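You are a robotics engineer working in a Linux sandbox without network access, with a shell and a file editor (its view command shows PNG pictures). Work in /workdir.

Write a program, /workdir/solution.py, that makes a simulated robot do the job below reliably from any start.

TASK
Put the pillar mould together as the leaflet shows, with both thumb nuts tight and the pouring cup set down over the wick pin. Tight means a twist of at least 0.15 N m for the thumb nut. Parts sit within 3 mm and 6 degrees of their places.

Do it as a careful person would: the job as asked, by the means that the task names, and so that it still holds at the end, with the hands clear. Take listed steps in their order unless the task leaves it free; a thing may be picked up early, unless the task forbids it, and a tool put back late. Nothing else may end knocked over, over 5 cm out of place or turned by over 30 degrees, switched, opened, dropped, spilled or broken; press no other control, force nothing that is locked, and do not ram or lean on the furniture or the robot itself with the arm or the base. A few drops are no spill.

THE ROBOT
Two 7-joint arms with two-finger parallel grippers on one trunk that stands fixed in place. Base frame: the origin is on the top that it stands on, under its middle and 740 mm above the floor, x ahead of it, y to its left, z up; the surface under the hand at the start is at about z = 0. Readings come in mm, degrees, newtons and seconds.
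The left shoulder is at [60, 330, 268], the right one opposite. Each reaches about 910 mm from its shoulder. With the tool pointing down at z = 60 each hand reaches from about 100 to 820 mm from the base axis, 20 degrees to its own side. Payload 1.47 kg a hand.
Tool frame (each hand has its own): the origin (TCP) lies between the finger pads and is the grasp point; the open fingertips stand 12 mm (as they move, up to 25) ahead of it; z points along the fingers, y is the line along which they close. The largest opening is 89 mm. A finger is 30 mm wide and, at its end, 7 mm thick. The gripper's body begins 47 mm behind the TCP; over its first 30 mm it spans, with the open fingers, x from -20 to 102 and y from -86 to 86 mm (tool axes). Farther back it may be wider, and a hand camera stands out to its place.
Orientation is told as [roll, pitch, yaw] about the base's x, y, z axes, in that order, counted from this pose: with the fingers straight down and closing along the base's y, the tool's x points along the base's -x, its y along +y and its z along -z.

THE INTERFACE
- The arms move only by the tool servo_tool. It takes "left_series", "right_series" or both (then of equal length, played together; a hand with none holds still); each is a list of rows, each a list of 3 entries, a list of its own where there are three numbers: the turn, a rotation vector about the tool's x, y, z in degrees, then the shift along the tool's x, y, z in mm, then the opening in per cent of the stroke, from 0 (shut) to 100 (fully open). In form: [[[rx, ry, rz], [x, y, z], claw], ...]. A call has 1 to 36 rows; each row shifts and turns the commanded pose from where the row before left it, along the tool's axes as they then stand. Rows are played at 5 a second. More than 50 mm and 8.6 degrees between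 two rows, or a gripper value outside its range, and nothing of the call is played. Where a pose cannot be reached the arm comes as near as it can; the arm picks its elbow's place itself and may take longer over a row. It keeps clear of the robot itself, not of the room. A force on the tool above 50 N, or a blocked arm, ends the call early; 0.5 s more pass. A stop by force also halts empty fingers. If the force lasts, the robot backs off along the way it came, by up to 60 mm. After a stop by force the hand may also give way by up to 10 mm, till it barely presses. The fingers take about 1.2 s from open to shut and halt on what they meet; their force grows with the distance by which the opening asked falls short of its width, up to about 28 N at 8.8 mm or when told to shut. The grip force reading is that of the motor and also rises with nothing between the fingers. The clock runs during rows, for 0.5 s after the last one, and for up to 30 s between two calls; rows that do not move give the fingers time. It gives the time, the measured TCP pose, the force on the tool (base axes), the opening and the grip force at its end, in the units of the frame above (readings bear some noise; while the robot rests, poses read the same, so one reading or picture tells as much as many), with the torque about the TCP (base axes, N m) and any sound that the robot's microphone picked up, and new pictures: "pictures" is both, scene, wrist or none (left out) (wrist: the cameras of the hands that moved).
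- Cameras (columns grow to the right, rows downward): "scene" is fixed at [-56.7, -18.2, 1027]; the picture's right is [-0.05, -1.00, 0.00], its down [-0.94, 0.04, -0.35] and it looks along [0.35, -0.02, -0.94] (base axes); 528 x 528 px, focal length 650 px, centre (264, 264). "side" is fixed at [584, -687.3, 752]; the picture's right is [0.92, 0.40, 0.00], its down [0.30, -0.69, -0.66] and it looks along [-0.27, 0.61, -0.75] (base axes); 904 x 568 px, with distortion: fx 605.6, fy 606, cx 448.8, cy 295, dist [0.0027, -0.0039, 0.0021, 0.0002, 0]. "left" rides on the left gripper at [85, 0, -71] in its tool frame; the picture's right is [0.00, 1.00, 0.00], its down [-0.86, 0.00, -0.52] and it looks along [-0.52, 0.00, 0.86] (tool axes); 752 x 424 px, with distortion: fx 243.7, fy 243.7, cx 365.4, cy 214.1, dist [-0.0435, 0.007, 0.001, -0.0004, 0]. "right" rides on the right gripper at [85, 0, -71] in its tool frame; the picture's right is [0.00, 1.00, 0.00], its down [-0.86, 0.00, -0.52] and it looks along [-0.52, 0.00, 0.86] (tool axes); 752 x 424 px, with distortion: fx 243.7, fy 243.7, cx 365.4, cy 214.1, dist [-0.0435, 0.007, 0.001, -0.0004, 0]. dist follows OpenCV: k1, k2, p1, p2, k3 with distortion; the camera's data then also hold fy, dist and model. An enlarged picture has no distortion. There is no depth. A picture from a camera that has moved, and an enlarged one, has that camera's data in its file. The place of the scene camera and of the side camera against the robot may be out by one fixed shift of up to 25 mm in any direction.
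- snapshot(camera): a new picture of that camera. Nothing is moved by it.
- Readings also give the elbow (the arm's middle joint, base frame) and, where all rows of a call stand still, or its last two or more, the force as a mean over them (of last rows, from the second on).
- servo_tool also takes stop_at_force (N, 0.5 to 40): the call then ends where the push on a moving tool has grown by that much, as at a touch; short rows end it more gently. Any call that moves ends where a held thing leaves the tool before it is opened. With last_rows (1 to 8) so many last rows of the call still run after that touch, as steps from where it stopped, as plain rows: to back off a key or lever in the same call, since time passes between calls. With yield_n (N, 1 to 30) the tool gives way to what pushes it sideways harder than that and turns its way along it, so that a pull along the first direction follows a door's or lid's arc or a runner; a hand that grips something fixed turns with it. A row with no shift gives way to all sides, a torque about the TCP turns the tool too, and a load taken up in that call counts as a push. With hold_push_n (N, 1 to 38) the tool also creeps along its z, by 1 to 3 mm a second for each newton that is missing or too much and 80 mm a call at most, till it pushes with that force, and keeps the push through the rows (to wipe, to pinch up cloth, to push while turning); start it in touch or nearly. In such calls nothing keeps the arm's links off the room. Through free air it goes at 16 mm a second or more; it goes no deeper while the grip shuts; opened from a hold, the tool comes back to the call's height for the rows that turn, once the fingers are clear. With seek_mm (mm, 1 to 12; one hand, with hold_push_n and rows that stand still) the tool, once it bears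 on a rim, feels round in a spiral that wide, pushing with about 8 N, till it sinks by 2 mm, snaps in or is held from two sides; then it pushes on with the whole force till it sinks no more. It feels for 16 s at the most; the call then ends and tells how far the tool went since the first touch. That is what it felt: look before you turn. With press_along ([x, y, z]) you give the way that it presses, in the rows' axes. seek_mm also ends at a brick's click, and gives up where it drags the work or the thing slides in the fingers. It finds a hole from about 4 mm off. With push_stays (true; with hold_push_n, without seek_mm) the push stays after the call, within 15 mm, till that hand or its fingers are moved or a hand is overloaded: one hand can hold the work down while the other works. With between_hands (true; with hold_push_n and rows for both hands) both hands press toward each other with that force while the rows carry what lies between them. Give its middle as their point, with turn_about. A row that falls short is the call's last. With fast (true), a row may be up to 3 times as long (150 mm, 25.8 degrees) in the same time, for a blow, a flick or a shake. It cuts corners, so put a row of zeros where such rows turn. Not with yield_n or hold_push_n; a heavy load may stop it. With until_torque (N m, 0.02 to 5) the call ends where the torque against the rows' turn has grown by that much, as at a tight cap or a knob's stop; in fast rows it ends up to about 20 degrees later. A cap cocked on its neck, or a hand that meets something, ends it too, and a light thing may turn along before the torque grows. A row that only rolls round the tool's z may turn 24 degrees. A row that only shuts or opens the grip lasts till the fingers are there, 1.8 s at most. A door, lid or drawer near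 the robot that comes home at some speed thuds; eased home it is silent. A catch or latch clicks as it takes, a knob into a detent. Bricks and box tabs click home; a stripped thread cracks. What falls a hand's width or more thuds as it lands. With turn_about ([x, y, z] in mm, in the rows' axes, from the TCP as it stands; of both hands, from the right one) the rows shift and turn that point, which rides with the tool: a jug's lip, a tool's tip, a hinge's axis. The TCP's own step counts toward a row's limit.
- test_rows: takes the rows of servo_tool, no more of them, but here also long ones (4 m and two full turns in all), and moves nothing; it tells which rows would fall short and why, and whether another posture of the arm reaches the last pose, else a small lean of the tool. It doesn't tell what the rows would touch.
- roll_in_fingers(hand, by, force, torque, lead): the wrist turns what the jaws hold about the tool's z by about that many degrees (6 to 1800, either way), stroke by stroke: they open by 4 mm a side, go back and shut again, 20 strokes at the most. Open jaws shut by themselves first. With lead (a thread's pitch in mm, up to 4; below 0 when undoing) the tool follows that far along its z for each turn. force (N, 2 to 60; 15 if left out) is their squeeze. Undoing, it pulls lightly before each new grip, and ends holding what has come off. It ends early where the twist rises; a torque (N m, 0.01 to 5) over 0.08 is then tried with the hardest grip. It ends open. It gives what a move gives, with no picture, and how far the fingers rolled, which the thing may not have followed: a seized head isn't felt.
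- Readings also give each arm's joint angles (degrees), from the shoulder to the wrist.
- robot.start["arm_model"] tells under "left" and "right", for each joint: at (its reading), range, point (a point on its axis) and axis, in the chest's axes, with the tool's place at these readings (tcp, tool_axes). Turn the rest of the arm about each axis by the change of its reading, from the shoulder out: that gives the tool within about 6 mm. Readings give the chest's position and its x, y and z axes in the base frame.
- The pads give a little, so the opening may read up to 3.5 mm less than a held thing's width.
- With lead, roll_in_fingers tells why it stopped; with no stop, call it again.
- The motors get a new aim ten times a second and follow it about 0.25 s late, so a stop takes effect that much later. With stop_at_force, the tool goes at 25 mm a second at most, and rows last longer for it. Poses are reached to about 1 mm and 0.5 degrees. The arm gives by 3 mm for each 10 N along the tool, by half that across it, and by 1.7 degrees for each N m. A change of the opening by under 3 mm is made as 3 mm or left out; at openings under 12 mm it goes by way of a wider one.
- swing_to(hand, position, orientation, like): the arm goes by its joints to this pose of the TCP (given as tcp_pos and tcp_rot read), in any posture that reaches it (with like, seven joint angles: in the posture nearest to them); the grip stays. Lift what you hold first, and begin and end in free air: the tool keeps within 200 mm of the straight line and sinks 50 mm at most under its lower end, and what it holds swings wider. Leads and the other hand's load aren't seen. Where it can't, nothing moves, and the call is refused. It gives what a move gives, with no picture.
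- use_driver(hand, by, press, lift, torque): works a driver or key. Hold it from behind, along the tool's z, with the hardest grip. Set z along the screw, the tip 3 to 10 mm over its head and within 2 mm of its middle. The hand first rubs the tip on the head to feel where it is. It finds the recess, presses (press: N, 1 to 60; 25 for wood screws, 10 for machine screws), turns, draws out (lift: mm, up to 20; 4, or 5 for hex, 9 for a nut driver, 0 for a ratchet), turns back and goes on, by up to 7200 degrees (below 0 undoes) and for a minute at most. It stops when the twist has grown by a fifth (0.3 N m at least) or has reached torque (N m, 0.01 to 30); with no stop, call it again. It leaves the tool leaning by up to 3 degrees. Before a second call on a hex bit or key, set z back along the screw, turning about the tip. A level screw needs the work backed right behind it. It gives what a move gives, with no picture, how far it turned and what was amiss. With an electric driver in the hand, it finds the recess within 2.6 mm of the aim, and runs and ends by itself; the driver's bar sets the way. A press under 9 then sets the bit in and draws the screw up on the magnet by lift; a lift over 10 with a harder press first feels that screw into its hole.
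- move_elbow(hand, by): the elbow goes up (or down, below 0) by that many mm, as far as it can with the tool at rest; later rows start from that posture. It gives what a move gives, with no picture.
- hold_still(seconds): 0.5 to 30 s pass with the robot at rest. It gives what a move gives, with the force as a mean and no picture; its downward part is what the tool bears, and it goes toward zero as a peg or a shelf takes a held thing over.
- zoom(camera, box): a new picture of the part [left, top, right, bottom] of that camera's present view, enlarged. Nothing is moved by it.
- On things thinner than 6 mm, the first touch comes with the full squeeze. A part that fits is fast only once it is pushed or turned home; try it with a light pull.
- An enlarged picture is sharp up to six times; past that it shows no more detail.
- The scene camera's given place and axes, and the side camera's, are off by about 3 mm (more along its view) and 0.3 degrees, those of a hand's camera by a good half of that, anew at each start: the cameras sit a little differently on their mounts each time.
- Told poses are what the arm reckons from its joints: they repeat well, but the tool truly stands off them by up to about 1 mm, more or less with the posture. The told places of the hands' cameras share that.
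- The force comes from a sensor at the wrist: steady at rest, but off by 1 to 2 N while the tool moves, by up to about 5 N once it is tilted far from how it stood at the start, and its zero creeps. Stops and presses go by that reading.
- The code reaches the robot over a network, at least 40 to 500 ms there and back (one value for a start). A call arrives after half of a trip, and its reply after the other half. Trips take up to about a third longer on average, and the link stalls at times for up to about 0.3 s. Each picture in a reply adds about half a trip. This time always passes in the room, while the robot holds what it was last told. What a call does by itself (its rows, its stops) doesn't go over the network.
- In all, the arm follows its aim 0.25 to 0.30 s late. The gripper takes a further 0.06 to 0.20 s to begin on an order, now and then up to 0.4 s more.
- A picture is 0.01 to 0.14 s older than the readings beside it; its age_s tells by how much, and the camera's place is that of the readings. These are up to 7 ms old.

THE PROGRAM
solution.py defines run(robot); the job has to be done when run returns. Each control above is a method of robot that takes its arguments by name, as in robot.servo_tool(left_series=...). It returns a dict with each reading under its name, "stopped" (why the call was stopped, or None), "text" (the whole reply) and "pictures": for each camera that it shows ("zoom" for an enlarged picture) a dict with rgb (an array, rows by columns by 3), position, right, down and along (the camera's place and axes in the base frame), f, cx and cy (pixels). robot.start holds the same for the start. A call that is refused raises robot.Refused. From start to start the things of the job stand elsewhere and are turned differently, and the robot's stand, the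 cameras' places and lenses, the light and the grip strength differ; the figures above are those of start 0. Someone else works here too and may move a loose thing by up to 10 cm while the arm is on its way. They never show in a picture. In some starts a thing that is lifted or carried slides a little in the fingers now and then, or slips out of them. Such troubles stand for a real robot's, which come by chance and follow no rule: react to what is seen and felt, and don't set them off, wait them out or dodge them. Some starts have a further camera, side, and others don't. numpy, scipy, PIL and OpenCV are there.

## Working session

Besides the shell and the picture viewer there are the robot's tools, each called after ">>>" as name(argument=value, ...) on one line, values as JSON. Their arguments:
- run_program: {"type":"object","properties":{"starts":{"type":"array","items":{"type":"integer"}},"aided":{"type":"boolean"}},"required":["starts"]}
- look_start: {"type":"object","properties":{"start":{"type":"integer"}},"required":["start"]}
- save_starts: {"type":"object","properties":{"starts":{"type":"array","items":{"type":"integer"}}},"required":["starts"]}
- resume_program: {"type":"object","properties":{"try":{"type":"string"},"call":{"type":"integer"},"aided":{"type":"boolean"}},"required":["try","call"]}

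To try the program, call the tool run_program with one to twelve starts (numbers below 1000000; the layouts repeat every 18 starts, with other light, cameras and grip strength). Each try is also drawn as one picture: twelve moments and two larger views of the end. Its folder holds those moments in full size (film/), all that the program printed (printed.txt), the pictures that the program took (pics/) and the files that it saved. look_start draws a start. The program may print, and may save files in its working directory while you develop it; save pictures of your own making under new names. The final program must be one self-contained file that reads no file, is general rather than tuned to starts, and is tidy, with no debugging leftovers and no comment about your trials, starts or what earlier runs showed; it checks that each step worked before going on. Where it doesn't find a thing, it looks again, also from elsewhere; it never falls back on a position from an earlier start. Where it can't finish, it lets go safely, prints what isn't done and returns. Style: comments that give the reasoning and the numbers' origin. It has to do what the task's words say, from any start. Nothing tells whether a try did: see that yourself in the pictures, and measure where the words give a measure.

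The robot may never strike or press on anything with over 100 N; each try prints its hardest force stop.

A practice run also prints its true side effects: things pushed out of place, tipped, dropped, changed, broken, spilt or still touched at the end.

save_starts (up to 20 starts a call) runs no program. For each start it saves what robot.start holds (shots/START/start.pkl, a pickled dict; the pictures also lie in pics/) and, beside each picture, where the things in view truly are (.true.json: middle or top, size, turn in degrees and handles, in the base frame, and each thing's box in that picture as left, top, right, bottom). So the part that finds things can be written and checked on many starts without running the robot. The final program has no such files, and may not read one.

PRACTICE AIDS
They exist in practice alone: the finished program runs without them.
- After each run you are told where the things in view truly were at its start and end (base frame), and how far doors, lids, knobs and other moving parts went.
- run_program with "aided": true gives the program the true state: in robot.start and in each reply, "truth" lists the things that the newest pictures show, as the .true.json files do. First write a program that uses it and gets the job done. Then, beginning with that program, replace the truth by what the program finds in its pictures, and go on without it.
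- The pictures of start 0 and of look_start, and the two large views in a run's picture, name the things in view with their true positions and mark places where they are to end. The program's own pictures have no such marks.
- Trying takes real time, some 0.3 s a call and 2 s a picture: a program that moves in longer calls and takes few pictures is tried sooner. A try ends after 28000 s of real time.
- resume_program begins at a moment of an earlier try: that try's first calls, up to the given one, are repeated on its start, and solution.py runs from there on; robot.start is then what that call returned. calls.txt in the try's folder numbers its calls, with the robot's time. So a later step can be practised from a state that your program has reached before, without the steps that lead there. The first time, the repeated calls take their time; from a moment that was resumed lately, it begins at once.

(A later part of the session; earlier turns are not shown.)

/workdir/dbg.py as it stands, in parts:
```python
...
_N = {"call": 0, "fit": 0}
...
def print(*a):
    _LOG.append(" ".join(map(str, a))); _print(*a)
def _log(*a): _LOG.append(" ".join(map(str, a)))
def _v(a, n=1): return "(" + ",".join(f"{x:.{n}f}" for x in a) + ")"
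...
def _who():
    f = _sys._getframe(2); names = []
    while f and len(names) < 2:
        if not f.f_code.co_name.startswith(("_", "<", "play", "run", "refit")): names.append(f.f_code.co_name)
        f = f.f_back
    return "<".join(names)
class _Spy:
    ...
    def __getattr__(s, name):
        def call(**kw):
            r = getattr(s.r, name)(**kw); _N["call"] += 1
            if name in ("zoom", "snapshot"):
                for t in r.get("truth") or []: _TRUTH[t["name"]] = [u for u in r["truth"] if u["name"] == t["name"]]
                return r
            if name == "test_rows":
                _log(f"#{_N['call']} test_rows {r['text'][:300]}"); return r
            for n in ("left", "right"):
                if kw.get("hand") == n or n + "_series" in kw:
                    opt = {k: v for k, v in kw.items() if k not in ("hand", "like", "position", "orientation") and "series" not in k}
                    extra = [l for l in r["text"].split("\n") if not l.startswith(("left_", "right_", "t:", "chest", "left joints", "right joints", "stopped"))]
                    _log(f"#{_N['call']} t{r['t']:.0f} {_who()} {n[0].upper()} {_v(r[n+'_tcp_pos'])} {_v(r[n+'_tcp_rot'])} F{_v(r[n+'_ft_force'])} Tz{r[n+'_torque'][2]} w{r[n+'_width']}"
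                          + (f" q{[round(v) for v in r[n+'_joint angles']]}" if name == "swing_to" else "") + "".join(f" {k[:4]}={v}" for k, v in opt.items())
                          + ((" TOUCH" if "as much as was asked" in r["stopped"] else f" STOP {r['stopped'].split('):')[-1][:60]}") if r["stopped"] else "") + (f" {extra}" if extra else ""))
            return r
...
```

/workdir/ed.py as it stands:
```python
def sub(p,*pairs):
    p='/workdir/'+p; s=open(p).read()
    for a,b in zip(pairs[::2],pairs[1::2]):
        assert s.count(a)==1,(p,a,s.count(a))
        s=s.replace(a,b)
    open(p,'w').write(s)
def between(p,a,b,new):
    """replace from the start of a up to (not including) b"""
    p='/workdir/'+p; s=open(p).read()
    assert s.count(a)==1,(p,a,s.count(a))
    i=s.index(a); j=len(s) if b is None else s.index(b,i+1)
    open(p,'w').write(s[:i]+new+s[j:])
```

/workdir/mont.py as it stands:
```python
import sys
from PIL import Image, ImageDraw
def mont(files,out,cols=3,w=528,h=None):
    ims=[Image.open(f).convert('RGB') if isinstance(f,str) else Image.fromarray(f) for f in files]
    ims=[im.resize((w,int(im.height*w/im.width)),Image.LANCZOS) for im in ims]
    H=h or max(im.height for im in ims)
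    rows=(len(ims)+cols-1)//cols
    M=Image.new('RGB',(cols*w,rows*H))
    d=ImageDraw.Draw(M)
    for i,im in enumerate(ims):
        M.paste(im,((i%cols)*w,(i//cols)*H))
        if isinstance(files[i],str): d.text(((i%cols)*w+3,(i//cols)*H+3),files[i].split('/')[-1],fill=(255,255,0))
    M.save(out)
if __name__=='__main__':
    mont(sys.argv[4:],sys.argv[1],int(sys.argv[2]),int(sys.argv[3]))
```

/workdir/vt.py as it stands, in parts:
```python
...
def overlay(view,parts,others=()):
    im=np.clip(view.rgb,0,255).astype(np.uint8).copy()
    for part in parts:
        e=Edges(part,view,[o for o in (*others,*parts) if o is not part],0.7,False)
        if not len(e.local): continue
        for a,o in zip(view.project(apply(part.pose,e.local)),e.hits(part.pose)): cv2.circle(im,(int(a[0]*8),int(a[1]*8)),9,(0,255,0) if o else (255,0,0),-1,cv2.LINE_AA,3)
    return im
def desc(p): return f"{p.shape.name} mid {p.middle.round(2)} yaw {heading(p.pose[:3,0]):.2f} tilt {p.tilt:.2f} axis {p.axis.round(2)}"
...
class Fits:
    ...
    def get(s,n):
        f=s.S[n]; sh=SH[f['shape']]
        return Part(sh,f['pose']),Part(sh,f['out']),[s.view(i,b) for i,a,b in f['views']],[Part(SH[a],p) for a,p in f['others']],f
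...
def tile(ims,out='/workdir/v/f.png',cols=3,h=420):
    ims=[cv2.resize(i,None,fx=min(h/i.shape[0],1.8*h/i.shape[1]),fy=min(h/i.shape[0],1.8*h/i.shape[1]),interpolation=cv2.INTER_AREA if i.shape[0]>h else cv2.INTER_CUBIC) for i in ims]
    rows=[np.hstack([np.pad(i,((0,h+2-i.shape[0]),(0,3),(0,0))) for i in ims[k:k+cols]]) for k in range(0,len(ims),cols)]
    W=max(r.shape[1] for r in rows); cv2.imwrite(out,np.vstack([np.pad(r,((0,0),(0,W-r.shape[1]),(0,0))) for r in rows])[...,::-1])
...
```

>>> run_program(starts=[24,25,26,27,28,29], aided=true)

```text
start 24: the program ran to its end; ended at 1265 s after 796 calls; force stops 0; side effects: none; picture: runs/021_start24/film.png
truly, at the start (base frame, mm): wick pin middle [413.0, 30.0, 75.0], turned -90.0 degrees; mould half middle [261.0, -64.0, 49.0], turned 117.0 degrees; mould half middle [251.0, 164.0, 49.0], turned 131.0 degrees; clamp collar middle [298.0, -340.0, 21.0], turned -90.0 degrees; top plate middle [403.0, -340.0, 21.0], turned -90.0 degrees; pouring cup middle [506.0, 161.0, 25.0], turned -80.0 degrees; thumb nut middle [488.0, -47.0, 16.0], turned 89.0 degrees; thumb nut middle [483.0, -410.0, 16.0], turned -117.0 degrees; mould base middle [363.0, -120.0, 70.0], turned -90.0 degrees; grey work board middle [373.0, -120.0, 17.0], turned -90.0 degrees; pillar mould leaflet middle [650.0, -112.0, 133.0], turned -91.0 degrees
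truly, at the end (base frame, mm): wick pin middle [362.0, -118.0, 75.0], turned -82.0 degrees; mould half middle [375.0, -120.0, 67.0], turned -90.0 degrees; mould half middle [352.0, -120.0, 67.0], turned 90.0 degrees; clamp collar middle [363.0, -120.0, 71.0], turned 90.0 degrees; top plate middle [363.0, -120.0, 111.0], turned -90.0 degrees; pouring cup middle [506.0, 161.0, 25.0], turned -80.0 degrees; thumb nut middle [363.0, -176.0, 122.0], turned 106.0 degrees; thumb nut middle [363.0, -64.0, 128.0], turned -161.0 degrees
DROP mould half at [285. -81. 261.]
Setback while trying to fit the first mould half: the mould half has slipped out of the fingers.
DROP mould half at [263. 120. 261.]
Setback while trying to fit the first mould half: the mould half has slipped out of the fingers.
Setback while trying to fit the top plate: the top plate has slipped out of the fingers.
DROP thumb nut at [ 372. -158.  207.]
Setback while trying to fit the first thumb nut: the first thumb nut is not on its seat.
DROP thumb nut at [ 372. -164.  207.]
Setback while trying to fit the first thumb nut: the first thumb nut is not on its seat.
Setback while trying to fit the first thumb nut: the thumb nut has slipped out of the fingers.
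The mould is put together, both nuts are tight and the cup is on.
cpu 86 pictures 255 calls 796

start 25: the program ran to its end; ended at 1081 s after 658 calls; force stops 0; side effects: none; picture: runs/021_start25/film.png
truly, at the start (base frame, mm): wick pin middle [413.0, 80.0, 75.0], turned -90.0 degrees; mould half middle [221.0, -116.0, 49.0], turned -45.0 degrees; mould half middle [230.0, 19.0, 49.0], turned -17.0 degrees; clamp collar middle [298.0, -290.0, 21.0], turned -90.0 degrees; top plate middle [403.0, -290.0, 21.0], turned -90.0 degrees; pouring cup middle [368.0, 150.0, 25.0], turned -46.0 degrees; thumb nut middle [506.0, -34.0, 16.0], turned 52.0 degrees; thumb nut middle [410.0, -403.0, 16.0], turned 47.0 degrees; mould base middle [363.0, -70.0, 70.0], turned -90.0 degrees; grey work board middle [373.0, -70.0, 17.0], turned -90.0 degrees; pillar mould leaflet middle [640.0, -70.0, 133.0], turned -90.0 degrees
truly, at the end (base frame, mm): wick pin middle [362.0, -69.0, 75.0], turned -111.0 degrees; mould half middle [352.0, -70.0, 67.0], turned 90.0 degrees; mould half middle [374.0, -70.0, 67.0], turned -90.0 degrees; clamp collar middle [364.0, -70.0, 71.0], turned -90.0 degrees; top plate middle [364.0, -70.0, 111.0], turned -90.0 degrees; pouring cup middle [368.0, 150.0, 25.0], turned -46.0 degrees; thumb nut middle [363.0, -14.0, 128.0], turned 33.0 degrees; thumb nut middle [363.0, -126.0, 122.0], turned 33.0 degrees
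DROP mould half at [335. -81. 261.]
Setback while trying to fit the first mould half: the first mould half is not on its seat.
DROP mould half at [254.   9. 262.]
Setback while trying to fit the first mould half: the mould half has slipped out of the fingers.
DROP thumb nut at [ 361. -122.  208.]
Setback while trying to fit the first thumb nut: the first thumb nut is not on its seat.
DROP thumb nut at [ 343. -149.  208.]
Setback while trying to fit the first thumb nut: the thumb nut has slipped out of the fingers.
The mould is put together, both nuts are tight and the cup is on.
cpu 68 pictures 185 calls 658

start 26: the program ran to its end; ended at 2257 s after 1336 calls; force stops 0; side effects: none; picture: runs/021_start26/film.png
truly, at the start (base frame, mm): wick pin middle [363.0, 180.0, 75.0], turned -90.0 degrees; mould half middle [201.0, -57.0, 49.0], turned -4.0 degrees; mould half middle [195.0, 63.0, 49.0], turned 33.0 degrees; clamp collar middle [248.0, -190.0, 21.0], turned -90.0 degrees; top plate middle [353.0, -190.0, 21.0], turned -90.0 degrees; pouring cup middle [288.0, 286.0, 25.0], turned 157.0 degrees; thumb nut middle [434.0, 56.0, 16.0], turned -137.0 degrees; thumb nut middle [449.0, -307.0, 16.0], turned -21.0 degrees; mould base middle [313.0, 30.0, 70.0], turned -90.0 degrees; pillar mould leaflet middle [590.0, 30.0, 133.0], turned -90.0 degrees; grey work board middle [323.0, 30.0, 17.0], turned -90.0 degrees
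truly, at the end (base frame, mm): wick pin middle [313.0, 28.0, 75.0], turned -114.0 degrees; mould half middle [301.0, 30.0, 67.0], turned 90.0 degrees; mould half middle [324.0, 30.0, 67.0], turned -90.0 degrees; clamp collar middle [313.0, 30.0, 71.0], turned -90.0 degrees; top plate middle [313.0, 31.0, 111.0], turned 90.0 degrees; pouring cup middle [288.0, 286.0, 25.0], turned 157.0 degrees; thumb nut middle [433.0, -15.0, 16.0], turned 152.0 degrees; thumb nut middle [433.0, -104.0, 16.0], turned -92.0 degrees
DROP mould half at [289.  23. 260.]
Setback while trying to fit the first mould half: the first mould half is not on its seat.
DROP mould half at [335.  45. 261.]
Setback while trying to fit the first mould half: the first mould half is not on its seat.
Setback while trying to fit the first mould half: the mould half has slipped out of the fingers.
Setback while trying to fit the second mould half: the fingers touched something beside the mould half.
Setback while trying to fit the second mould half: the fingers touched something beside the mould half.
DROP thumb nut at [378.  44. 207.]
Setback while trying to fit the first thumb nut: the first thumb nut is not on its seat.
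DROP thumb nut at [305. -36. 207.]
Setback while trying to fit the first thumb nut: the first thumb nut is not on its seat.
Setback while trying to fit the first thumb nut: the thumb nut has slipped out of the fingers.
Setback while trying to fit the first thumb nut: the first thumb nut does not come to lie so that it can be fitted.
Setback while trying to fit the first thumb nut: the first thumb nut does not come to lie so that it can be fitted.
Setback while trying to fit the first thumb nut: the first thumb nut does not come to lie so that it can be fitted.
Setback while trying to fit the first thumb nut: the first thumb nut does not come to lie so that it can be fitted.
Setback while trying to fit the first thumb nut: the thumb nut has slipped out of the fingers.
Setback while trying to fit the first thumb nut: the first thumb nut does not come to lie so that it can be fitted.
Giving up: too many setbacks. Not done: fit the first thumb nut, tighten the first thumb nut, fit the second thumb nut, tighten the second thumb nut, fit the pouring cup, check the wick pin.
cpu 370 pictures 333 calls 1330

start 27: the program ran to its end; ended at 798 s after 605 calls; force stops 0; side effects: none; picture: runs/021_start27/film.png
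truly, at the start (base frame, mm): wick pin middle [413.0, 180.0, 75.0], turned -90.0 degrees; mould half middle [257.0, 357.0, 49.0], turned 119.0 degrees; mould half middle [261.0, 266.0, 49.0], turned 99.0 degrees; clamp collar middle [298.0, -190.0, 21.0], turned -90.0 degrees; top plate middle [403.0, -190.0, 21.0], turned -90.0 degrees; pouring cup middle [460.0, 294.0, 25.0], turned -77.0 degrees; thumb nut middle [465.0, -61.0, 16.0], turned -84.0 degrees; thumb nut middle [465.0, -259.0, 16.0], turned 106.0 degrees; mould base middle [363.0, 30.0, 70.0], turned -90.0 degrees; grey work board middle [373.0, 30.0, 17.0], turned -90.0 degrees; pillar mould leaflet middle [646.0, 40.0, 133.0], turned -90.0 degrees
truly, at the end (base frame, mm): wick pin middle [361.0, 30.0, 75.0], turned -121.0 degrees; mould half middle [380.0, 32.0, 75.0], turned 77.0 degrees; mould half middle [299.0, 177.0, 20.0], turned 9.0 degrees; clamp collar middle [298.0, -190.0, 21.0], turned -90.0 degrees; top plate middle [403.0, -190.0, 21.0], turned -90.0 degrees; pouring cup middle [460.0, 294.0, 25.0], turned -77.0 degrees; thumb nut middle [465.0, -61.0, 16.0], turned -84.0 degrees; thumb nut middle [465.0, -259.0, 16.0], turned 106.0 degrees
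Setback while trying to fit the first mould half: the first mould half is not on its seat.
DROP mould half at [368.  23. 261.]
Setback while trying to fit the first mould half: the first mould half is not on its seat.
Setback while trying to fit the first mould half: the left arm finds no way to a pose.
Setback while trying to fit the first mould half: the left arm finds no way to a pose.
Setback while trying to fit the first mould half: the left arm finds no way to a pose.
Setback while trying to fit the first mould half: the left arm finds no way to a pose.
Setback while trying to fit the first mould half: the left arm finds no way to a pose.
Setback while trying to fit the first mould half: the left arm finds no way to a pose.
Setback while trying to fit the first mould half: the left arm finds no way to a pose.
Giving up: too many setbacks. Not done: fit the first mould half, fit the second mould half, fit the clamp collar, fit the top plate, fit the first thumb nut, tighten the first thumb nut, fit the second thumb nut, tighten the second thumb nut, fit the pouring cup, check the wick pin.
cpu 81 pictures 222 calls 583

start 28: the program ran to its end; ended at 3168 s after 1504 calls; force stops 0; side effects: none; picture: runs/021_start28/film.png
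truly, at the start (base frame, mm): wick pin middle [413.0, 180.0, 75.0], turned -90.0 degrees; mould half middle [234.0, 50.0, 20.0], turned 162.0 degrees; mould half middle [232.0, 174.0, 49.0], turned 127.0 degrees; clamp collar middle [298.0, -190.0, 21.0], turned -90.0 degrees; top plate middle [403.0, -190.0, 21.0], turned -90.0 degrees; pouring cup middle [382.0, 303.0, 25.0], turned -100.0 degrees; thumb nut middle [467.0, 35.0, 16.0], turned -167.0 degrees; thumb nut middle [351.0, -295.0, 16.0], turned -62.0 degrees; mould base middle [363.0, 30.0, 70.0], turned -90.0 degrees; grey work board middle [373.0, 30.0, 17.0], turned -90.0 degrees; pillar mould leaflet middle [650.0, 51.0, 133.0], turned -90.0 degrees
truly, at the end (base frame, mm): wick pin middle [363.0, 30.0, 75.0], turned -120.0 degrees; mould half middle [374.0, 30.0, 67.0], turned -90.0 degrees; mould half middle [352.0, 30.0, 67.0], turned 90.0 degrees; clamp collar middle [364.0, 30.0, 71.0], turned -90.0 degrees; top plate middle [364.0, 30.0, 111.0], turned -90.0 degrees; pouring cup middle [382.0, 303.0, 25.0], turned -100.0 degrees; thumb nut middle [463.0, -315.0, 16.0], turned 142.0 degrees; thumb nut middle [363.0, -26.0, 122.0], turned -119.0 degrees
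DROP mould half at [267. 130. 261.]
Setback while trying to fit the first mould half: the mould half has slipped out of the fingers.
DROP mould half at [338.  38. 261.]
Setback while trying to fit the first mould half: the first mould half is not on its seat.
DROP thumb nut at [447.  34. 208.]
Setback while trying to fit the first thumb nut: the thumb nut has slipped out of the fingers.
DROP thumb nut at [ 357. -133.  208.]
Setback while trying to fit the first thumb nut: the thumb nut has slipped out of the fingers.
Setback while trying to fit the second thumb nut: the second thumb nut does not come to lie so that it can be fitted.
Setback while trying to fit the second thumb nut: the second thumb nut does not come to lie so that it can be fitted.
Setback while trying to fit the second thumb nut: the second thumb nut does not come to lie so that it can be fitted.
Setback while trying to fit the second thumb nut: the second thumb nut does not come to lie so that it can be fitted.
Setback while trying to fit the second thumb nut: the second thumb nut does not come to lie so that it can be fitted.
Setback while trying to fit the second thumb nut: the second thumb nut does not come to lie so that it can be fitted.
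Setback while trying to fit the second thumb nut: the second thumb nut does not come to lie so that it can be fitted.
Setback while trying to fit the second thumb nut: the second thumb nut does not come to lie so that it can be fitted.
Setback while trying to fit the second thumb nut: the second thumb nut does not come to lie so that it can be fitted.
Giving up: too many setbacks. Not done: fit the second thumb nut, tighten the second thumb nut, fit the pouring cup, check the wick pin.
cpu 385 pictures 305 calls 1504

start 29: the program ran to its end; ended at 1239 s after 676 calls; force stops 0; side effects: none; picture: runs/021_start29/film.png
truly, at the start (base frame, mm): wick pin middle [363.0, 180.0, 75.0], turned -90.0 degrees; mould half middle [193.0, 333.0, 49.0], turned -169.0 degrees; mould half middle [204.0, 236.0, 49.0], turned 120.0 degrees; clamp collar middle [248.0, -190.0, 21.0], turned -90.0 degrees; top plate middle [353.0, -190.0, 21.0], turned -90.0 degrees; pouring cup middle [436.0, 338.0, 25.0], turned 70.0 degrees; thumb nut middle [405.0, -110.0, 16.0], turned 71.0 degrees; thumb nut middle [410.0, -196.0, 16.0], turned 103.0 degrees; pillar mould leaflet middle [596.0, 6.0, 133.0], turned -89.0 degrees; mould base middle [313.0, 30.0, 70.0], turned -90.0 degrees; grey work board middle [323.0, 30.0, 17.0], turned -90.0 degrees
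truly, at the end (base frame, mm): wick pin middle [312.0, 30.0, 75.0], turned -97.0 degrees; mould half middle [324.0, 31.0, 67.0], turned -90.0 degrees; mould half middle [301.0, 31.0, 67.0], turned 90.0 degrees; clamp collar middle [313.0, 30.0, 71.0], turned -90.0 degrees; top plate middle [312.0, 31.0, 111.0], turned 90.0 degrees; pouring cup middle [436.0, 338.0, 25.0], turned 70.0 degrees; thumb nut middle [312.0, -26.0, 122.0], turned -154.0 degrees; thumb nut middle [313.0, 86.0, 128.0], turned 116.0 degrees
DROP mould half at [215. 204. 261.]
Setback while trying to fit the first mould half: the mould half has slipped out of the fingers.
DROP mould half at [294.  44. 261.]
Setback while trying to fit the first mould half: the first mould half is not on its seat.
Setback while trying to fit the first mould half: the mould half has slipped out of the fingers.
DROP thumb nut at [333. -43. 207.]
Setback while trying to fit the first thumb nut: the thumb nut has slipped out of the fingers.
DROP thumb nut at [ 398. -168.  208.]
Setback while trying to fit the first thumb nut: the thumb nut has slipped out of the fingers.
The mould is put together, both nuts are tight and the cup is on.
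cpu 47 pictures 170 calls 676
```

```bash
cd /workdir && ./L 21_28 "Setback|STAGING|NOTED (examine|inspect)|NOTED.*nut" 170 | sed -n '/first thumb nut: the thumb nut has slipped/,$p' | cut -c1-165 | sed 's/thumb nut/nut/g' | awk 'NR>6' | head -30
```

```text
   STAGING nut (297.12,-159.45,21.17) yaw -6.46 tilt 50.37 -> left w25.4 c1.8 nut (262.79,-74.75,16.00) yaw 45.00 tilt 0.00 cpu 1
   STAGING nut (477.55,65.41,18.01) yaw -0.02 tilt 179.95 -> right w25.4 c1.0 nut (462.59,-314.92,16.00) yaw 120.00 tilt 180.00 cpu 21
   STAGING nut (462.59,-314.92,16.00) yaw 120.00 tilt 180.00 -> right w25.4 c1.0 nut (462.59,-314.92,16.00) yaw -0.00 tilt 180.00 cpu 6
   STAGING nut (462.13,-315.03,15.40) yaw 119.92 tilt 179.87 -> right w25.4 c2.0 nut (462.59,-314.92,16.00) yaw 90.00 tilt 180.00 cpu 4
   STAGING nut (462.59,-314.92,16.00) yaw 90.00 tilt 180.00 -> right w25.4 c1.0 nut (462.59,-314.92,16.00) yaw 180.00 tilt 180.00 cpu 6
   STAGING nut (462.59,-314.92,16.00) yaw 180.00 tilt 180.00 -> right w25.4 c1.0 nut (462.59,-314.92,16.00) yaw -0.00 tilt 180.00 cpu 6
   STAGING nut (462.31,-315.58,15.46) yaw 179.99 tilt 179.86 -> right w25.4 c2.0 nut (462.59,-314.92,16.00) yaw -0.00 tilt 180.00 cpu 3
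Setback while trying to fit the second nut: the second nut does not come to lie so that it can be fitted.
   NOTED recognise<survey nut (462.34,-314.23,17.39) yaw -0.05 tilt 179.86 truth [([462.0, -315.0, 16.0], 83.0, 180), ([363.0, -26.0, 122.0], -119.0, 0)]
   STAGING nut (462.34,-314.23,17.39) yaw -0.05 tilt 179.86 -> right w25.4 c1.0 nut (462.59,-314.92,16.00) yaw 30.00 tilt 180.00 cpu 14
   STAGING nut (462.39,-314.72,15.54) yaw -0.09 tilt 179.84 -> right w25.4 c2.0 nut (462.59,-314.92,16.00) yaw 90.00 tilt 180.00 cpu 3
   STAGING nut (462.59,-314.92,16.00) yaw 90.00 tilt 180.00 -> right w25.4 c1.0 nut (462.59,-314.92,16.00) yaw 180.00 tilt 180.00 cpu 6
   STAGING nut (462.60,-314.58,15.56) yaw 89.99 tilt 179.73 -> right w25.4 c2.0 nut (462.59,-314.92,16.00) yaw 60.00 tilt 180.00 cpu 4
   STAGING nut (462.59,-314.92,16.00) yaw 60.00 tilt 180.00 -> right w25.4 c1.0 nut (462.59,-314.92,16.00) yaw -0.00 tilt 180.00 cpu 6
   STAGING nut (462.11,-314.59,15.28) yaw 59.99 tilt 179.95 -> right w25.4 c2.0 nut (462.59,-314.92,16.00) yaw -0.00 tilt 180.00 cpu 4
Setback while trying to fit the second nut: the second nut does not come to lie so that it can be fitted.
   NOTED recognise<survey nut (462.48,-315.02,17.35) yaw -0.03 tilt 179.88 truth [([463.0, -315.0, 16.0], 83.0, 180), ([363.0, -26.0, 122.0], -119.0, 0)]
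   STAGING nut (462.48,-315.02,17.35) yaw -0.03 tilt 179.88 -> right w25.4 c1.0 nut (462.59,-314.92,16.00) yaw 60.00 tilt 180.00 cpu 13
   STAGING nut (462.64,-315.27,15.63) yaw -0.08 tilt 179.72 -> right w25.4 c2.0 nut (462.59,-314.92,16.00) yaw 150.00 tilt 180.00 cpu 3
   STAGING nut (462.59,-314.92,16.00) yaw 150.00 tilt 180.00 -> right w25.4 c1.0 nut (462.59,-314.92,16.00) yaw -0.00 tilt 180.00 cpu 6
   STAGING nut (462.70,-314.79,15.71) yaw 150.08 tilt 179.79 -> right w25.4 c2.0 nut (462.59,-314.92,16.00) yaw -120.00 tilt 180.00 cpu 3
   STAGING nut (462.59,-314.92,16.00) yaw -120.00 tilt 180.00 -> right w25.4 c1.0 nut (462.59,-314.92,16.00) yaw -0.00 tilt 180.00 cpu 6
   STAGING nut (462.78,-315.45,15.70) yaw -120.03 tilt 179.82 -> right w25.4 c2.0 nut (462.59,-314.92,16.00) yaw 30.00 tilt 180.00 cpu 4
Setback while trying to fit the second nut: the second nut does not come to lie so that it can be fitted.
   NOTED recognise<survey nut (462.22,-314.46,17.26) yaw 29.97 tilt 179.89 truth [([462.0, -315.0, 16.0], 112.0, 180), ([363.0, -26.0, 122.0], -119.0, 0)]
   STAGING nut (462.22,-314.46,17.26) yaw 29.97 tilt 179.89 -> right w25.4 c1.0 nut (462.59,-314.92,16.00) yaw 60.00 tilt 180.00 cpu 14
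   STAGING nut (462.20,-314.70,15.78) yaw 29.99 tilt 179.94 -> right w25.4 c2.0 nut (462.59,-314.92,16.00) yaw 60.00 tilt 180.00 cpu 3
   STAGING nut (462.59,-314.92,16.00) yaw 60.00 tilt 180.00 -> right w25.4 c1.0 nut (462.59,-314.92,16.00) yaw -0.00 tilt 180.00 cpu 6
   STAGING nut (462.67,-314.18,15.66) yaw 59.90 tilt 179.70 -> right w25.4 c2.0 nut (462.59,-314.92,16.00) yaw 60.00 tilt 180.00 cpu 4
   STAGING nut (462.59,-314.92,16.00) yaw 60.00 tilt 180.00 -> right w25.4 c1.0 nut (462.59,-314.92,16.00) yaw -0.00 tilt 180.00 cpu 6
```

```bash
cd /workdir && grep -E "Setback|STAGING|NOTED (examine|inspect)|DROP|test_rows.*not" runs/021_start27/log.txt | cut -c1-190 | head -14; grep -B9 "finds no way" runs/021_start27/log.txt | grep -v "fit\|rest<" | cut -c1-200 | head -24
```

```text
Setback while trying to fit the first mould half: the first mould half is not on its seat.
   STAGING mould half (257.23,356.33,49.30) yaw 119.42 tilt 0.03 -> left w50 c0.1 mould half (422.10,375.46,49.00) yaw 90.00 tilt 0.00 cpu 2
DROP mould half at [368.  23. 261.]
Setback while trying to fit the first mould half: the first mould half is not on its seat.
   STAGING mould half (299.34,181.23,20.93) yaw 7.46 tilt 90.09 -> left w50 c2.6 mould half (382.10,375.35,49.00) yaw 135.00 tilt 0.00 cpu 1
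   STAGING mould half (298.76,181.40,20.08) yaw 7.42 tilt 89.74 -> left w56 c4.3 mould half (382.10,375.35,49.00) yaw 135.00 tilt 0.00 cpu 1
Setback while trying to fit the first mould half: the left arm finds no way to a pose.
   STAGING mould half (298.54,180.34,20.39) yaw 7.70 tilt 90.11 -> left w56 c4.3 mould half (382.10,375.35,49.00) yaw 90.00 tilt 0.00 cpu 1
Setback while trying to fit the first mould half: the left arm finds no way to a pose.
   STAGING mould half (298.32,181.34,20.89) yaw 8.00 tilt 90.10 -> left w50 c2.6 mould half (382.10,375.35,49.00) yaw 180.00 tilt 0.00 cpu 1
   STAGING mould half (297.84,181.71,20.18) yaw 7.94 tilt 89.85 -> left w50 c4.3 mould half (382.10,375.35,49.00) yaw 45.00 tilt 0.00 cpu 1
Setback while trying to fit the first mould half: the left arm finds no way to a pose.
   STAGING mould half (298.17,180.38,20.87) yaw 8.36 tilt 90.06 -> left w50 c2.6 mould half (382.10,375.35,49.00) yaw 180.00 tilt 0.00 cpu 1
   STAGING mould half (297.70,180.36,20.07) yaw 8.36 tilt 89.77 -> left w50 c4.3 mould half (382.10,375.35,49.00) yaw 180.00 tilt 0.00 cpu 1
#225 t301 set_opening<pick L (299.2,177.4,196.2) (-0.1,44.9,97.4) F(0.0,-0.2,0.4) Tz-0.03 w66.0
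#226 t306 feel<pick L (297.0,191.1,71.4) (-0.1,45.0,97.5) F(-0.2,-0.4,0.8) Tz0.0 w66.0 stop=4
#229 t308 move<pick L (297.0,190.9,71.6) (-0.1,44.9,97.4) F(-0.1,-0.5,0.5) Tz-0.01 w66.0
#230 t310 feel<pick L (297.4,190.2,51.0) (-0.1,45.0,97.5) F(-0.2,-0.6,0.1) Tz0.0 w66.0 stop=4
#231 t311 feel<pick L (299.4,176.5,36.4) (-0.1,44.9,97.4) F(-0.5,-0.5,0.4) Tz0.03 w66.0 stop=4
#232 t313 set_opening<pick L (299.4,176.9,37.0) (-0.1,44.9,97.4) F(-0.5,-0.2,1.0) Tz0.0 w52.4
#233 t315 feel<pick L (299.2,175.9,66.3) (-0.2,44.9,97.4) F(-0.1,-0.5,-0.7) Tz-0.01 w52.4 stop=15
#234 t317 move<rise L (299.4,176.4,196.0) (-0.1,44.9,97.4) F(-0.1,-0.3,-0.6) Tz-0.02 w52.4
--
#278 t371 feel<pick L (296.9,190.8,70.4) (0.1,45.2,98.1) F(-0.2,-0.3,0.4) Tz0.0 w65.6 stop=4
#281 t374 move<pick L (296.9,190.8,70.6) (0.1,45.2,98.0) F(-0.1,-0.5,0.2) Tz-0.01 w65.6
#282 t375 feel<pick L (296.6,190.7,49.7) (0.1,45.2,98.0) F(-0.2,-0.5,0.5) Tz0.0 w65.6 stop=4
#283 t377 feel<pick L (298.5,176.1,35.0) (0.1,45.2,98.0) F(-0.4,-0.3,0.3) Tz0.01 w65.6 stop=4
#284 t379 set_opening<pick L (299.1,176.6,35.6) (0.0,45.2,98.0) F(0.1,-0.2,0.8) Tz-0.05 w52.4
#285 t380 feel<pick L (298.6,175.9,65.6) (0.0,45.2,97.9) F(-0.2,-0.4,-0.4) Tz-0.01 w52.4 stop=15
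#286 t382 move<rise L (298.2,175.3,195.6) (0.0,45.1,97.9) F(0.1,-0.4,-0.8) Tz-0.04 w52.4
--
#339 t452 set_opening<pick L (292.3,219.5,195.8) (0.2,45.1,98.1) F(-0.4,-0.4,0.3) Tz0.01 w59.7
#340 t458 feel<pick L (289.5,234.0,70.3) (0.3,45.1,98.2) F(-0.4,-0.6,0.2) Tz0.01 w59.7 stop=4
#343 t460 move<pick L (290.6,233.8,70.7) (0.3,44.6,98.2) F(-0.4,-0.3,0.2) Tz0.01 w59.7
#344 t462 feel<pick L (290.3,233.8,50.4) (0.3,44.6,98.2) F(-0.3,-0.3,0.3) Tz0.0 w59.7 stop=4
#345 t463 feel<pick L (291.9,220.2,36.6) (0.3,44.6,98.2) F(-0.6,-0.4,0.4) Tz0.04 w59.7 stop=4
#346 t465 set_opening<pick L (292.2,220.6,37.0) (0.3,44.6,98.2) F(-0.4,0.0,0.7) Tz0.02 w46.8
#347 t467 feel<pick L (291.8,220.4,66.6) (0.2,44.6,98.2) F(-0.2,-0.4,-0.3) Tz-0.01 w46.8 stop=15
```

```bash
cd /workdir && grep -E "^#(22[0-4]|23[4-9]|24[0-3]) " runs/021_start27/log.txt | cut -c1-200; sed -n '232,240p' runs/021_start27/calls.txt | cut -c1-420; grep -n -i "refus" runs/021_start27/calls.txt | head -3 | cut -c1-500; ls runs/021_start27 | head
```

```text
#220 t295 swing<swing_clear_of_things L (298.7,181.4,195.1) (-0.1,-0.2,100.0) F(0.0,-0.5,0.1) Tz-0.01 w60.0 q[17, -38, 14, 155, 9, 63, -56]
#223 t300 swing<swing_clear_of_things L (299.2,177.6,196.2) (-0.1,45.0,97.5) F(-0.2,-0.3,0.2) Tz-0.01 w60.0 q[-14, -8, -1, 153, -124, -58, 43]
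#224 test_rows every row is in reach
#234 t317 move<rise L (299.4,176.4,196.0) (-0.1,44.9,97.4) F(-0.1,-0.3,-0.6) Tz-0.02 w52.4
#235 t318 move<swing_over L (299.2,176.5,195.8) (-0.1,45.0,97.4) F(-0.2,-0.5,-0.6) Tz0.0 w52.4
#236 test_rows every row is in reach
#237 t325 feel<set_down L (298.8,176.0,37.1) (-0.1,45.0,97.5) F(-0.5,-0.2,1.0) Tz0.04 w52.4 stop=3 TOUCH
#238 t327 set_opening<release L (298.8,176.0,37.1) (-0.1,45.0,97.5) F(-0.2,-0.2,0.5) Tz0.0 w65.6
#239 t328 feel<release L (296.4,198.1,58.0) (-0.1,45.0,97.5) F(-0.1,-0.6,0.2) Tz-0.01 w65.6 stop=8
#240 t330 move<rise L (296.4,197.7,196.0) (-0.1,44.8,97.5) F(0.0,-0.4,0.0) Tz-0.03 w65.6
#241 t334 swing<swing_clear_of_things L (399.7,220.0,330.2) (0.1,0.2,179.9) F(0.0,-0.8,-0.1) Tz-0.02 w65.6 q[18, -24, 0, 123, 0, 80, 18]
#242 t336 set_opening<look_out L (399.7,220.0,330.0) (0.1,0.2,179.9) F(0.0,-0.6,-0.2) Tz-0.02 w88.4
#243 t337 swing<swing_clear_of_things R (399.6,-220.0,329.8) (-0.1,-0.1,180.0) F(0.5,0.2,0.3) Tz0.01 w88.7 q[17, -24, 1, 123, 0, 80, 18]
232 313.4 s servo_tool
233 315.1 s servo_tool
234 316.6 s servo_tool
235 317.9 s servo_tool
236 318.0 s test_rows
237 325.4 s servo_tool
238 326.6 s servo_tool
239 328.4 s servo_tool
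240 329.8 s servo_tool
calls.txt
film
film.png
fits.pkl
log.txt
pics
printed.txt
solution.py
```

```bash
cd /workdir && ./L 21_27 . 185 | sed -n '1,/not on its seat/p' | grep -v "rest<\|test_rows" | tail -22; ./L 21_26 . 185 | grep -B7 "fingers touched something" | grep -v "rest<\|test_rows" | cut -c1-170
```

```text
#77 t100 feel<home_in L (363.2,28.6,174.6) (-0.1,0.2,-119.7) F(-0.1,-0.2,-0.1) Tz0.01 w4.1 stop=4
#78 t102 feel<insert L (365.0,28.5,157.6) (0.1,0.1,-119.9) F(-0.3,0.0,0.4) Tz0.01 w4.1 stop=4 TOUCH
#79 t104 set_opening<release L (363.9,29.3,157.4) (0.1,0.1,-119.9) F(0.2,-0.2,-0.2) Tz0.0 w13.9
#80 t105 feel<release L (364.1,28.7,187.9) (0.2,0.1,-119.9) F(-0.2,0.1,-0.4) Tz0.02 w13.9 stop=8
   fit22 sight_base<inspect mould base (363.25,29.91,69.50) yaw -89.89 tilt 0.03 share 0.95 moved (0.2,-0.1,0.0) (-0.0,-0.0,0.0)
   fit23 inspect<fit_part wick pin (363.27,29.99,74.51) yaw -29.89 tilt 0.03 share 0.94 moved (-0.0,0.1,0.0) (0.0,0.0,-0.0)
   fit24 review<confirm mould half (260.66,265.95,49.78) yaw 99.31 tilt 0.06 share 0.98 moved (-0.5,0.4,0.6) (0.0,0.0,0.1)
#90 t119 set_opening<pick R (254.9,265.1,192.5) (0.0,0.0,-170.7) F(0.5,0.4,0.1) Tz0.0 w60.0
#91 t123 feel<pick R (255.3,264.7,126.0) (0.1,0.0,-170.7) F(0.3,0.5,0.2) Tz0.01 w60.0 stop=4
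   fit25 review<confirm mould half (260.49,266.34,49.20) yaw 99.22 tilt 0.03 share 0.98 moved (-0.2,0.4,-0.6) (0.0,0.0,-0.1)
#94 t125 move<pick R (255.4,264.6,124.9) (0.0,0.0,-170.7) F(0.3,0.5,0.0) Tz0.01 w60.0
#95 t126 feel<pick R (255.1,265.2,109.5) (0.0,0.0,-170.7) F(0.4,0.4,0.3) Tz0.01 w60.0 stop=4
#96 t128 feel<pick R (254.8,265.0,89.5) (0.0,0.0,-170.7) F(0.2,0.3,0.5) Tz0.0 w60.0 stop=4
#97 t130 set_opening<pick R (254.8,265.5,90.5) (0.2,0.0,-170.7) F(0.1,0.0,2.6) Tz0.0 w46.8
#98 t132 feel<pick R (254.9,265.2,119.6) (0.1,0.0,-170.7) F(0.4,0.5,-0.7) Tz0.0 w46.4 stop=15
#99 t134 move<rise R (254.7,265.1,249.9) (0.1,0.0,-170.7) F(0.3,0.5,-0.5) Tz-0.01 w46.4
#101 t137 set_opening<read R (341.0,81.7,258.6) (-0.3,0.2,-178.0) F(0.3,0.5,0.2) Tz0.0 w60.4
   fit26 sight_base<inspect mould base (362.77,30.58,69.50) yaw -89.83 tilt 0.03 share 0.95 moved (-0.5,0.7,0.0) (0.0,-0.0,0.1)
   fit27 inspect<fit_part mould half (350.86,30.35,67.94) yaw 90.28 tilt 0.84 share 0.10 moved (-0.7,-0.2,0.9) (0.9,0.1,0.1)
   fit28 inspect<fit_part mould half (350.82,30.25,65.41) yaw 90.20 tilt 0.62 share 0.12 moved (-0.7,-0.3,-1.6) (0.2,-0.6,0.0)
   fit29 inspect<fit_part mould half (351.42,32.73,69.97) yaw 90.54 tilt 7.26 share 0.15 moved (-0.1,2.2,3.0) (-7.2,0.9,0.3)
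Setback while trying to fit the first mould half: the first mould half is not on its seat.
#308 t428 set_opening<pick L (404.6,29.9,196.8) (0.0,-27.1,-179.7) F(0.6,0.1,0.2) Tz0.01 w59.9
#309 t432 feel<pick L (413.3,30.0,105.5) (0.0,-27.1,-179.7) F(0.7,-0.1,0.4) Tz-0.01 w59.9 stop=4
   fit115 review<confirm mould half (378.58,29.45,36.92) yaw -89.56 tilt 117.01 share 0.98 moved (0.0,0.0,-0.0) (0.0,0.1,0.0)
   fit116 review<confirm mould half (378.63,29.49,36.97) yaw -89.55 tilt 117.07 share 0.98 moved (0.0,0.0,0.1) (-0.0,0.1,0.0)
#312 t435 move<pick L (413.3,29.9,105.5) (0.0,-27.1,-179.7) F(0.6,-0.2,0.4) Tz-0.02 w59.9
#313 t437 feel<pick L (414.0,29.8,74.5) (-0.1,-27.0,-179.6) F(0.5,0.2,-0.1) Tz0.0 w59.9 stop=4 TOUCH
Setback while trying to fit the second mould half: the fingers touched something beside the mould half.
--
#343 t468 set_opening<pick R (403.6,29.7,196.5) (-0.1,-27.0,-179.6) F(-0.3,-0.4,-0.6) Tz-0.02 w59.9
#344 t472 feel<pick R (412.6,30.0,105.6) (-0.1,-27.0,-179.6) F(-0.2,-0.4,-0.6) Tz-0.02 w59.9 stop=4
   fit131 review<confirm mould half (378.47,29.48,36.85) yaw -89.79 tilt 116.79 share 0.71 moved (-0.1,0.1,-0.1) (0.2,-0.1,-0.1)
   fit132 review<confirm mould half (378.01,30.11,37.18) yaw -89.64 tilt 117.30 share 0.99 moved (-0.5,0.6,0.3) (-0.3,0.5,0.1)
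#347 t475 move<pick R (412.8,30.1,105.8) (-0.1,-27.0,-179.6) F(-0.5,-0.4,-0.9) Tz-0.02 w59.9
#348 t477 feel<pick R (413.3,30.7,69.2) (-0.2,-26.6,-179.6) F(-0.2,-0.2,-0.3) Tz0.0 w59.9 stop=4 TOUCH
Setback while trying to fit the second mould half: the fingers touched something beside the mould half.
```

```bash
cd /workdir && cat > t10.py <<'EOF'
from vt import *
F=Fits('21_26'); ims=[]
a,b,views,others,f=F.get(115)
for v in (views[0],views[1],views[-1]): ims.append(overlay(v,[b],others))
print(b.axis, [desc(o) for o in others if math.dist(o.middle,b.middle)<120])
tile(ims,cols=3,h=260)
EOF
python3 t10.py
cat > e.py <<'EOF'
from ed import *
sub('dbg.py','''            r = getattr(s.r, name)(**kw); _N["call"] += 1
''','''            try: r = getattr(s.r, name)(**kw)
            except s.Refused as e:
                _log(f"   REFUSED {name} {_who()} {_v(kw.get('position', ()),0)} {_v(kw.get('orientation', ()),0)} {_v(kw.get('like', ()),0)} {e}"); raise
            _N["call"] += 1
''')
EOF
python3 e.py
cat > solution.py <<'EOF'
def run(robot):
    s=robot.start
    print(sorted(s.keys())); print(s['left_joint angles'])
    for pos,ori,like in [([400,220,330],[0,0,180],[18,-24,0,123,0,80,18]),([440,400,400],[0,0,180],[10,-20,0,110,0,80,10]),([299,176,300],[0,0,100],[17,-38,14,155,9,63,-56]),([299,176,300],[0,45,97.5],[-14,-8,-1,153,-124,-58,43]),([400,220,330],[0,0,180],[18,-24,0,123,0,80,18])]:
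        try:
            r=robot.swing_to(hand='left',position=pos,orientation=ori,like=like); print('ok',r['left_joint angles'],r['stopped'])
        except robot.Refused as e: print('refused',pos,ori,e)
EOF
```

```text
[ 0.89  0.01 -0.45] ['mould base mid [313.18  30.23  69.5 ] yaw -89.86 tilt 0.01 axis [-0. -0.  1.]', 'thumb nut mid [435.6   57.33  18.26] yaw 0.02 tilt 0.05 axis [0. 0. 1.]', 'wick pin mid [313.18  30.23  74.5 ] yaw -29.86 tilt 0.01 axis [-0. -0.  1.]', 'mould half mid [324.43  30.26  67.  ] yaw -89.86 tilt 0.01 axis [-0. -0.  1.]']
```

View /workdir/v/f.png

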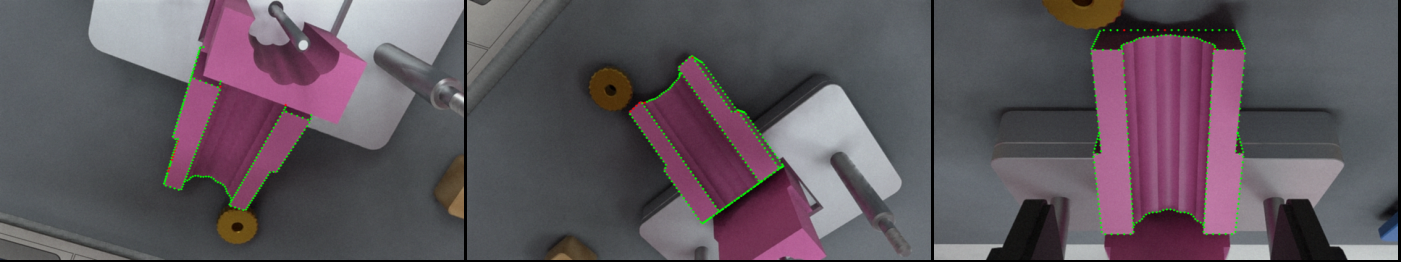

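>>> resume_program(try="021_start27", call=234)

```text
start 27: the program ran to its end; ended at 318 s after 5 calls; force stops 0; side effects: pillar half2 is still touched; picture: runs/022_start27/film.png
truly, at the start (base frame, mm): wick pin middle [413.0, 180.0, 75.0], turned -90.0 degrees; mould half middle [257.0, 357.0, 49.0], turned 119.0 degrees; mould half middle [261.0, 266.0, 49.0], turned 99.0 degrees; clamp collar middle [298.0, -190.0, 21.0], turned -90.0 degrees; top plate middle [403.0, -190.0, 21.0], turned -90.0 degrees; pouring cup middle [460.0, 294.0, 25.0], turned -77.0 degrees; thumb nut middle [465.0, -61.0, 16.0], turned -84.0 degrees; thumb nut middle [465.0, -259.0, 16.0], turned 106.0 degrees; mould base middle [363.0, 30.0, 70.0], turned -90.0 degrees; grey work board middle [373.0, 30.0, 17.0], turned -90.0 degrees; pillar mould leaflet middle [646.0, 40.0, 133.0], turned -90.0 degrees
truly, at the end (base frame, mm): wick pin middle [361.0, 30.0, 75.0], turned -120.0 degrees; mould half middle [380.0, 32.0, 75.0], turned 77.0 degrees; mould half middle [298.0, 181.0, 283.0], turned 7.0 degrees; clamp collar middle [298.0, -190.0, 21.0], turned -90.0 degrees; top plate middle [403.0, -190.0, 21.0], turned -90.0 degrees; pouring cup middle [460.0, 294.0, 25.0], turned -77.0 degrees; thumb nut middle [465.0, -61.0, 16.0], turned -84.0 degrees; thumb nut middle [465.0, -259.0, 16.0], turned 106.0 degrees; mould base middle [363.0, 30.0, 70.0], turned -90.0 degrees; grey work board middle [373.0, 30.0, 17.0], turned -90.0 degrees; pillar mould leaflet middle [646.0, 40.0, 133.0], turned -90.0 degrees
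['arm_model', 'chest axes', 'chest position', "left joints allow a turn about the tool's z of", 'left_elbow', 'left_ft_force', 'left_gripper_force', 'left_joint angles', 'left_tcp_pos', 'left_tcp_rot', 'left_torque', 'left_width', 'pictures', 'right_elbow', 'right_ft_force', 'right_gripper_force', 'right_joint angles', 'right_tcp_pos', 'right_tcp_rot', 'right_torque', 'right_width', 'stopped', 't', 'text']
[-13.2, -8.5, -0.6, 153.0, -124.1, -57.8, 42.9]
refused [400, 220, 330] [0, 0, 180] it found no way there; nothing moved
refused [440, 400, 400] [0, 0, 180] it found no way there; nothing moved
refused [299, 176, 300] [0, 0, 100] it found no way there; nothing moved
ok [-29.4, -20.6, 15.8, 141.3, -127.4, -75.1, 60.2] None
refused [400, 220, 330] [0, 0, 180] it found no way there; nothing moved
```

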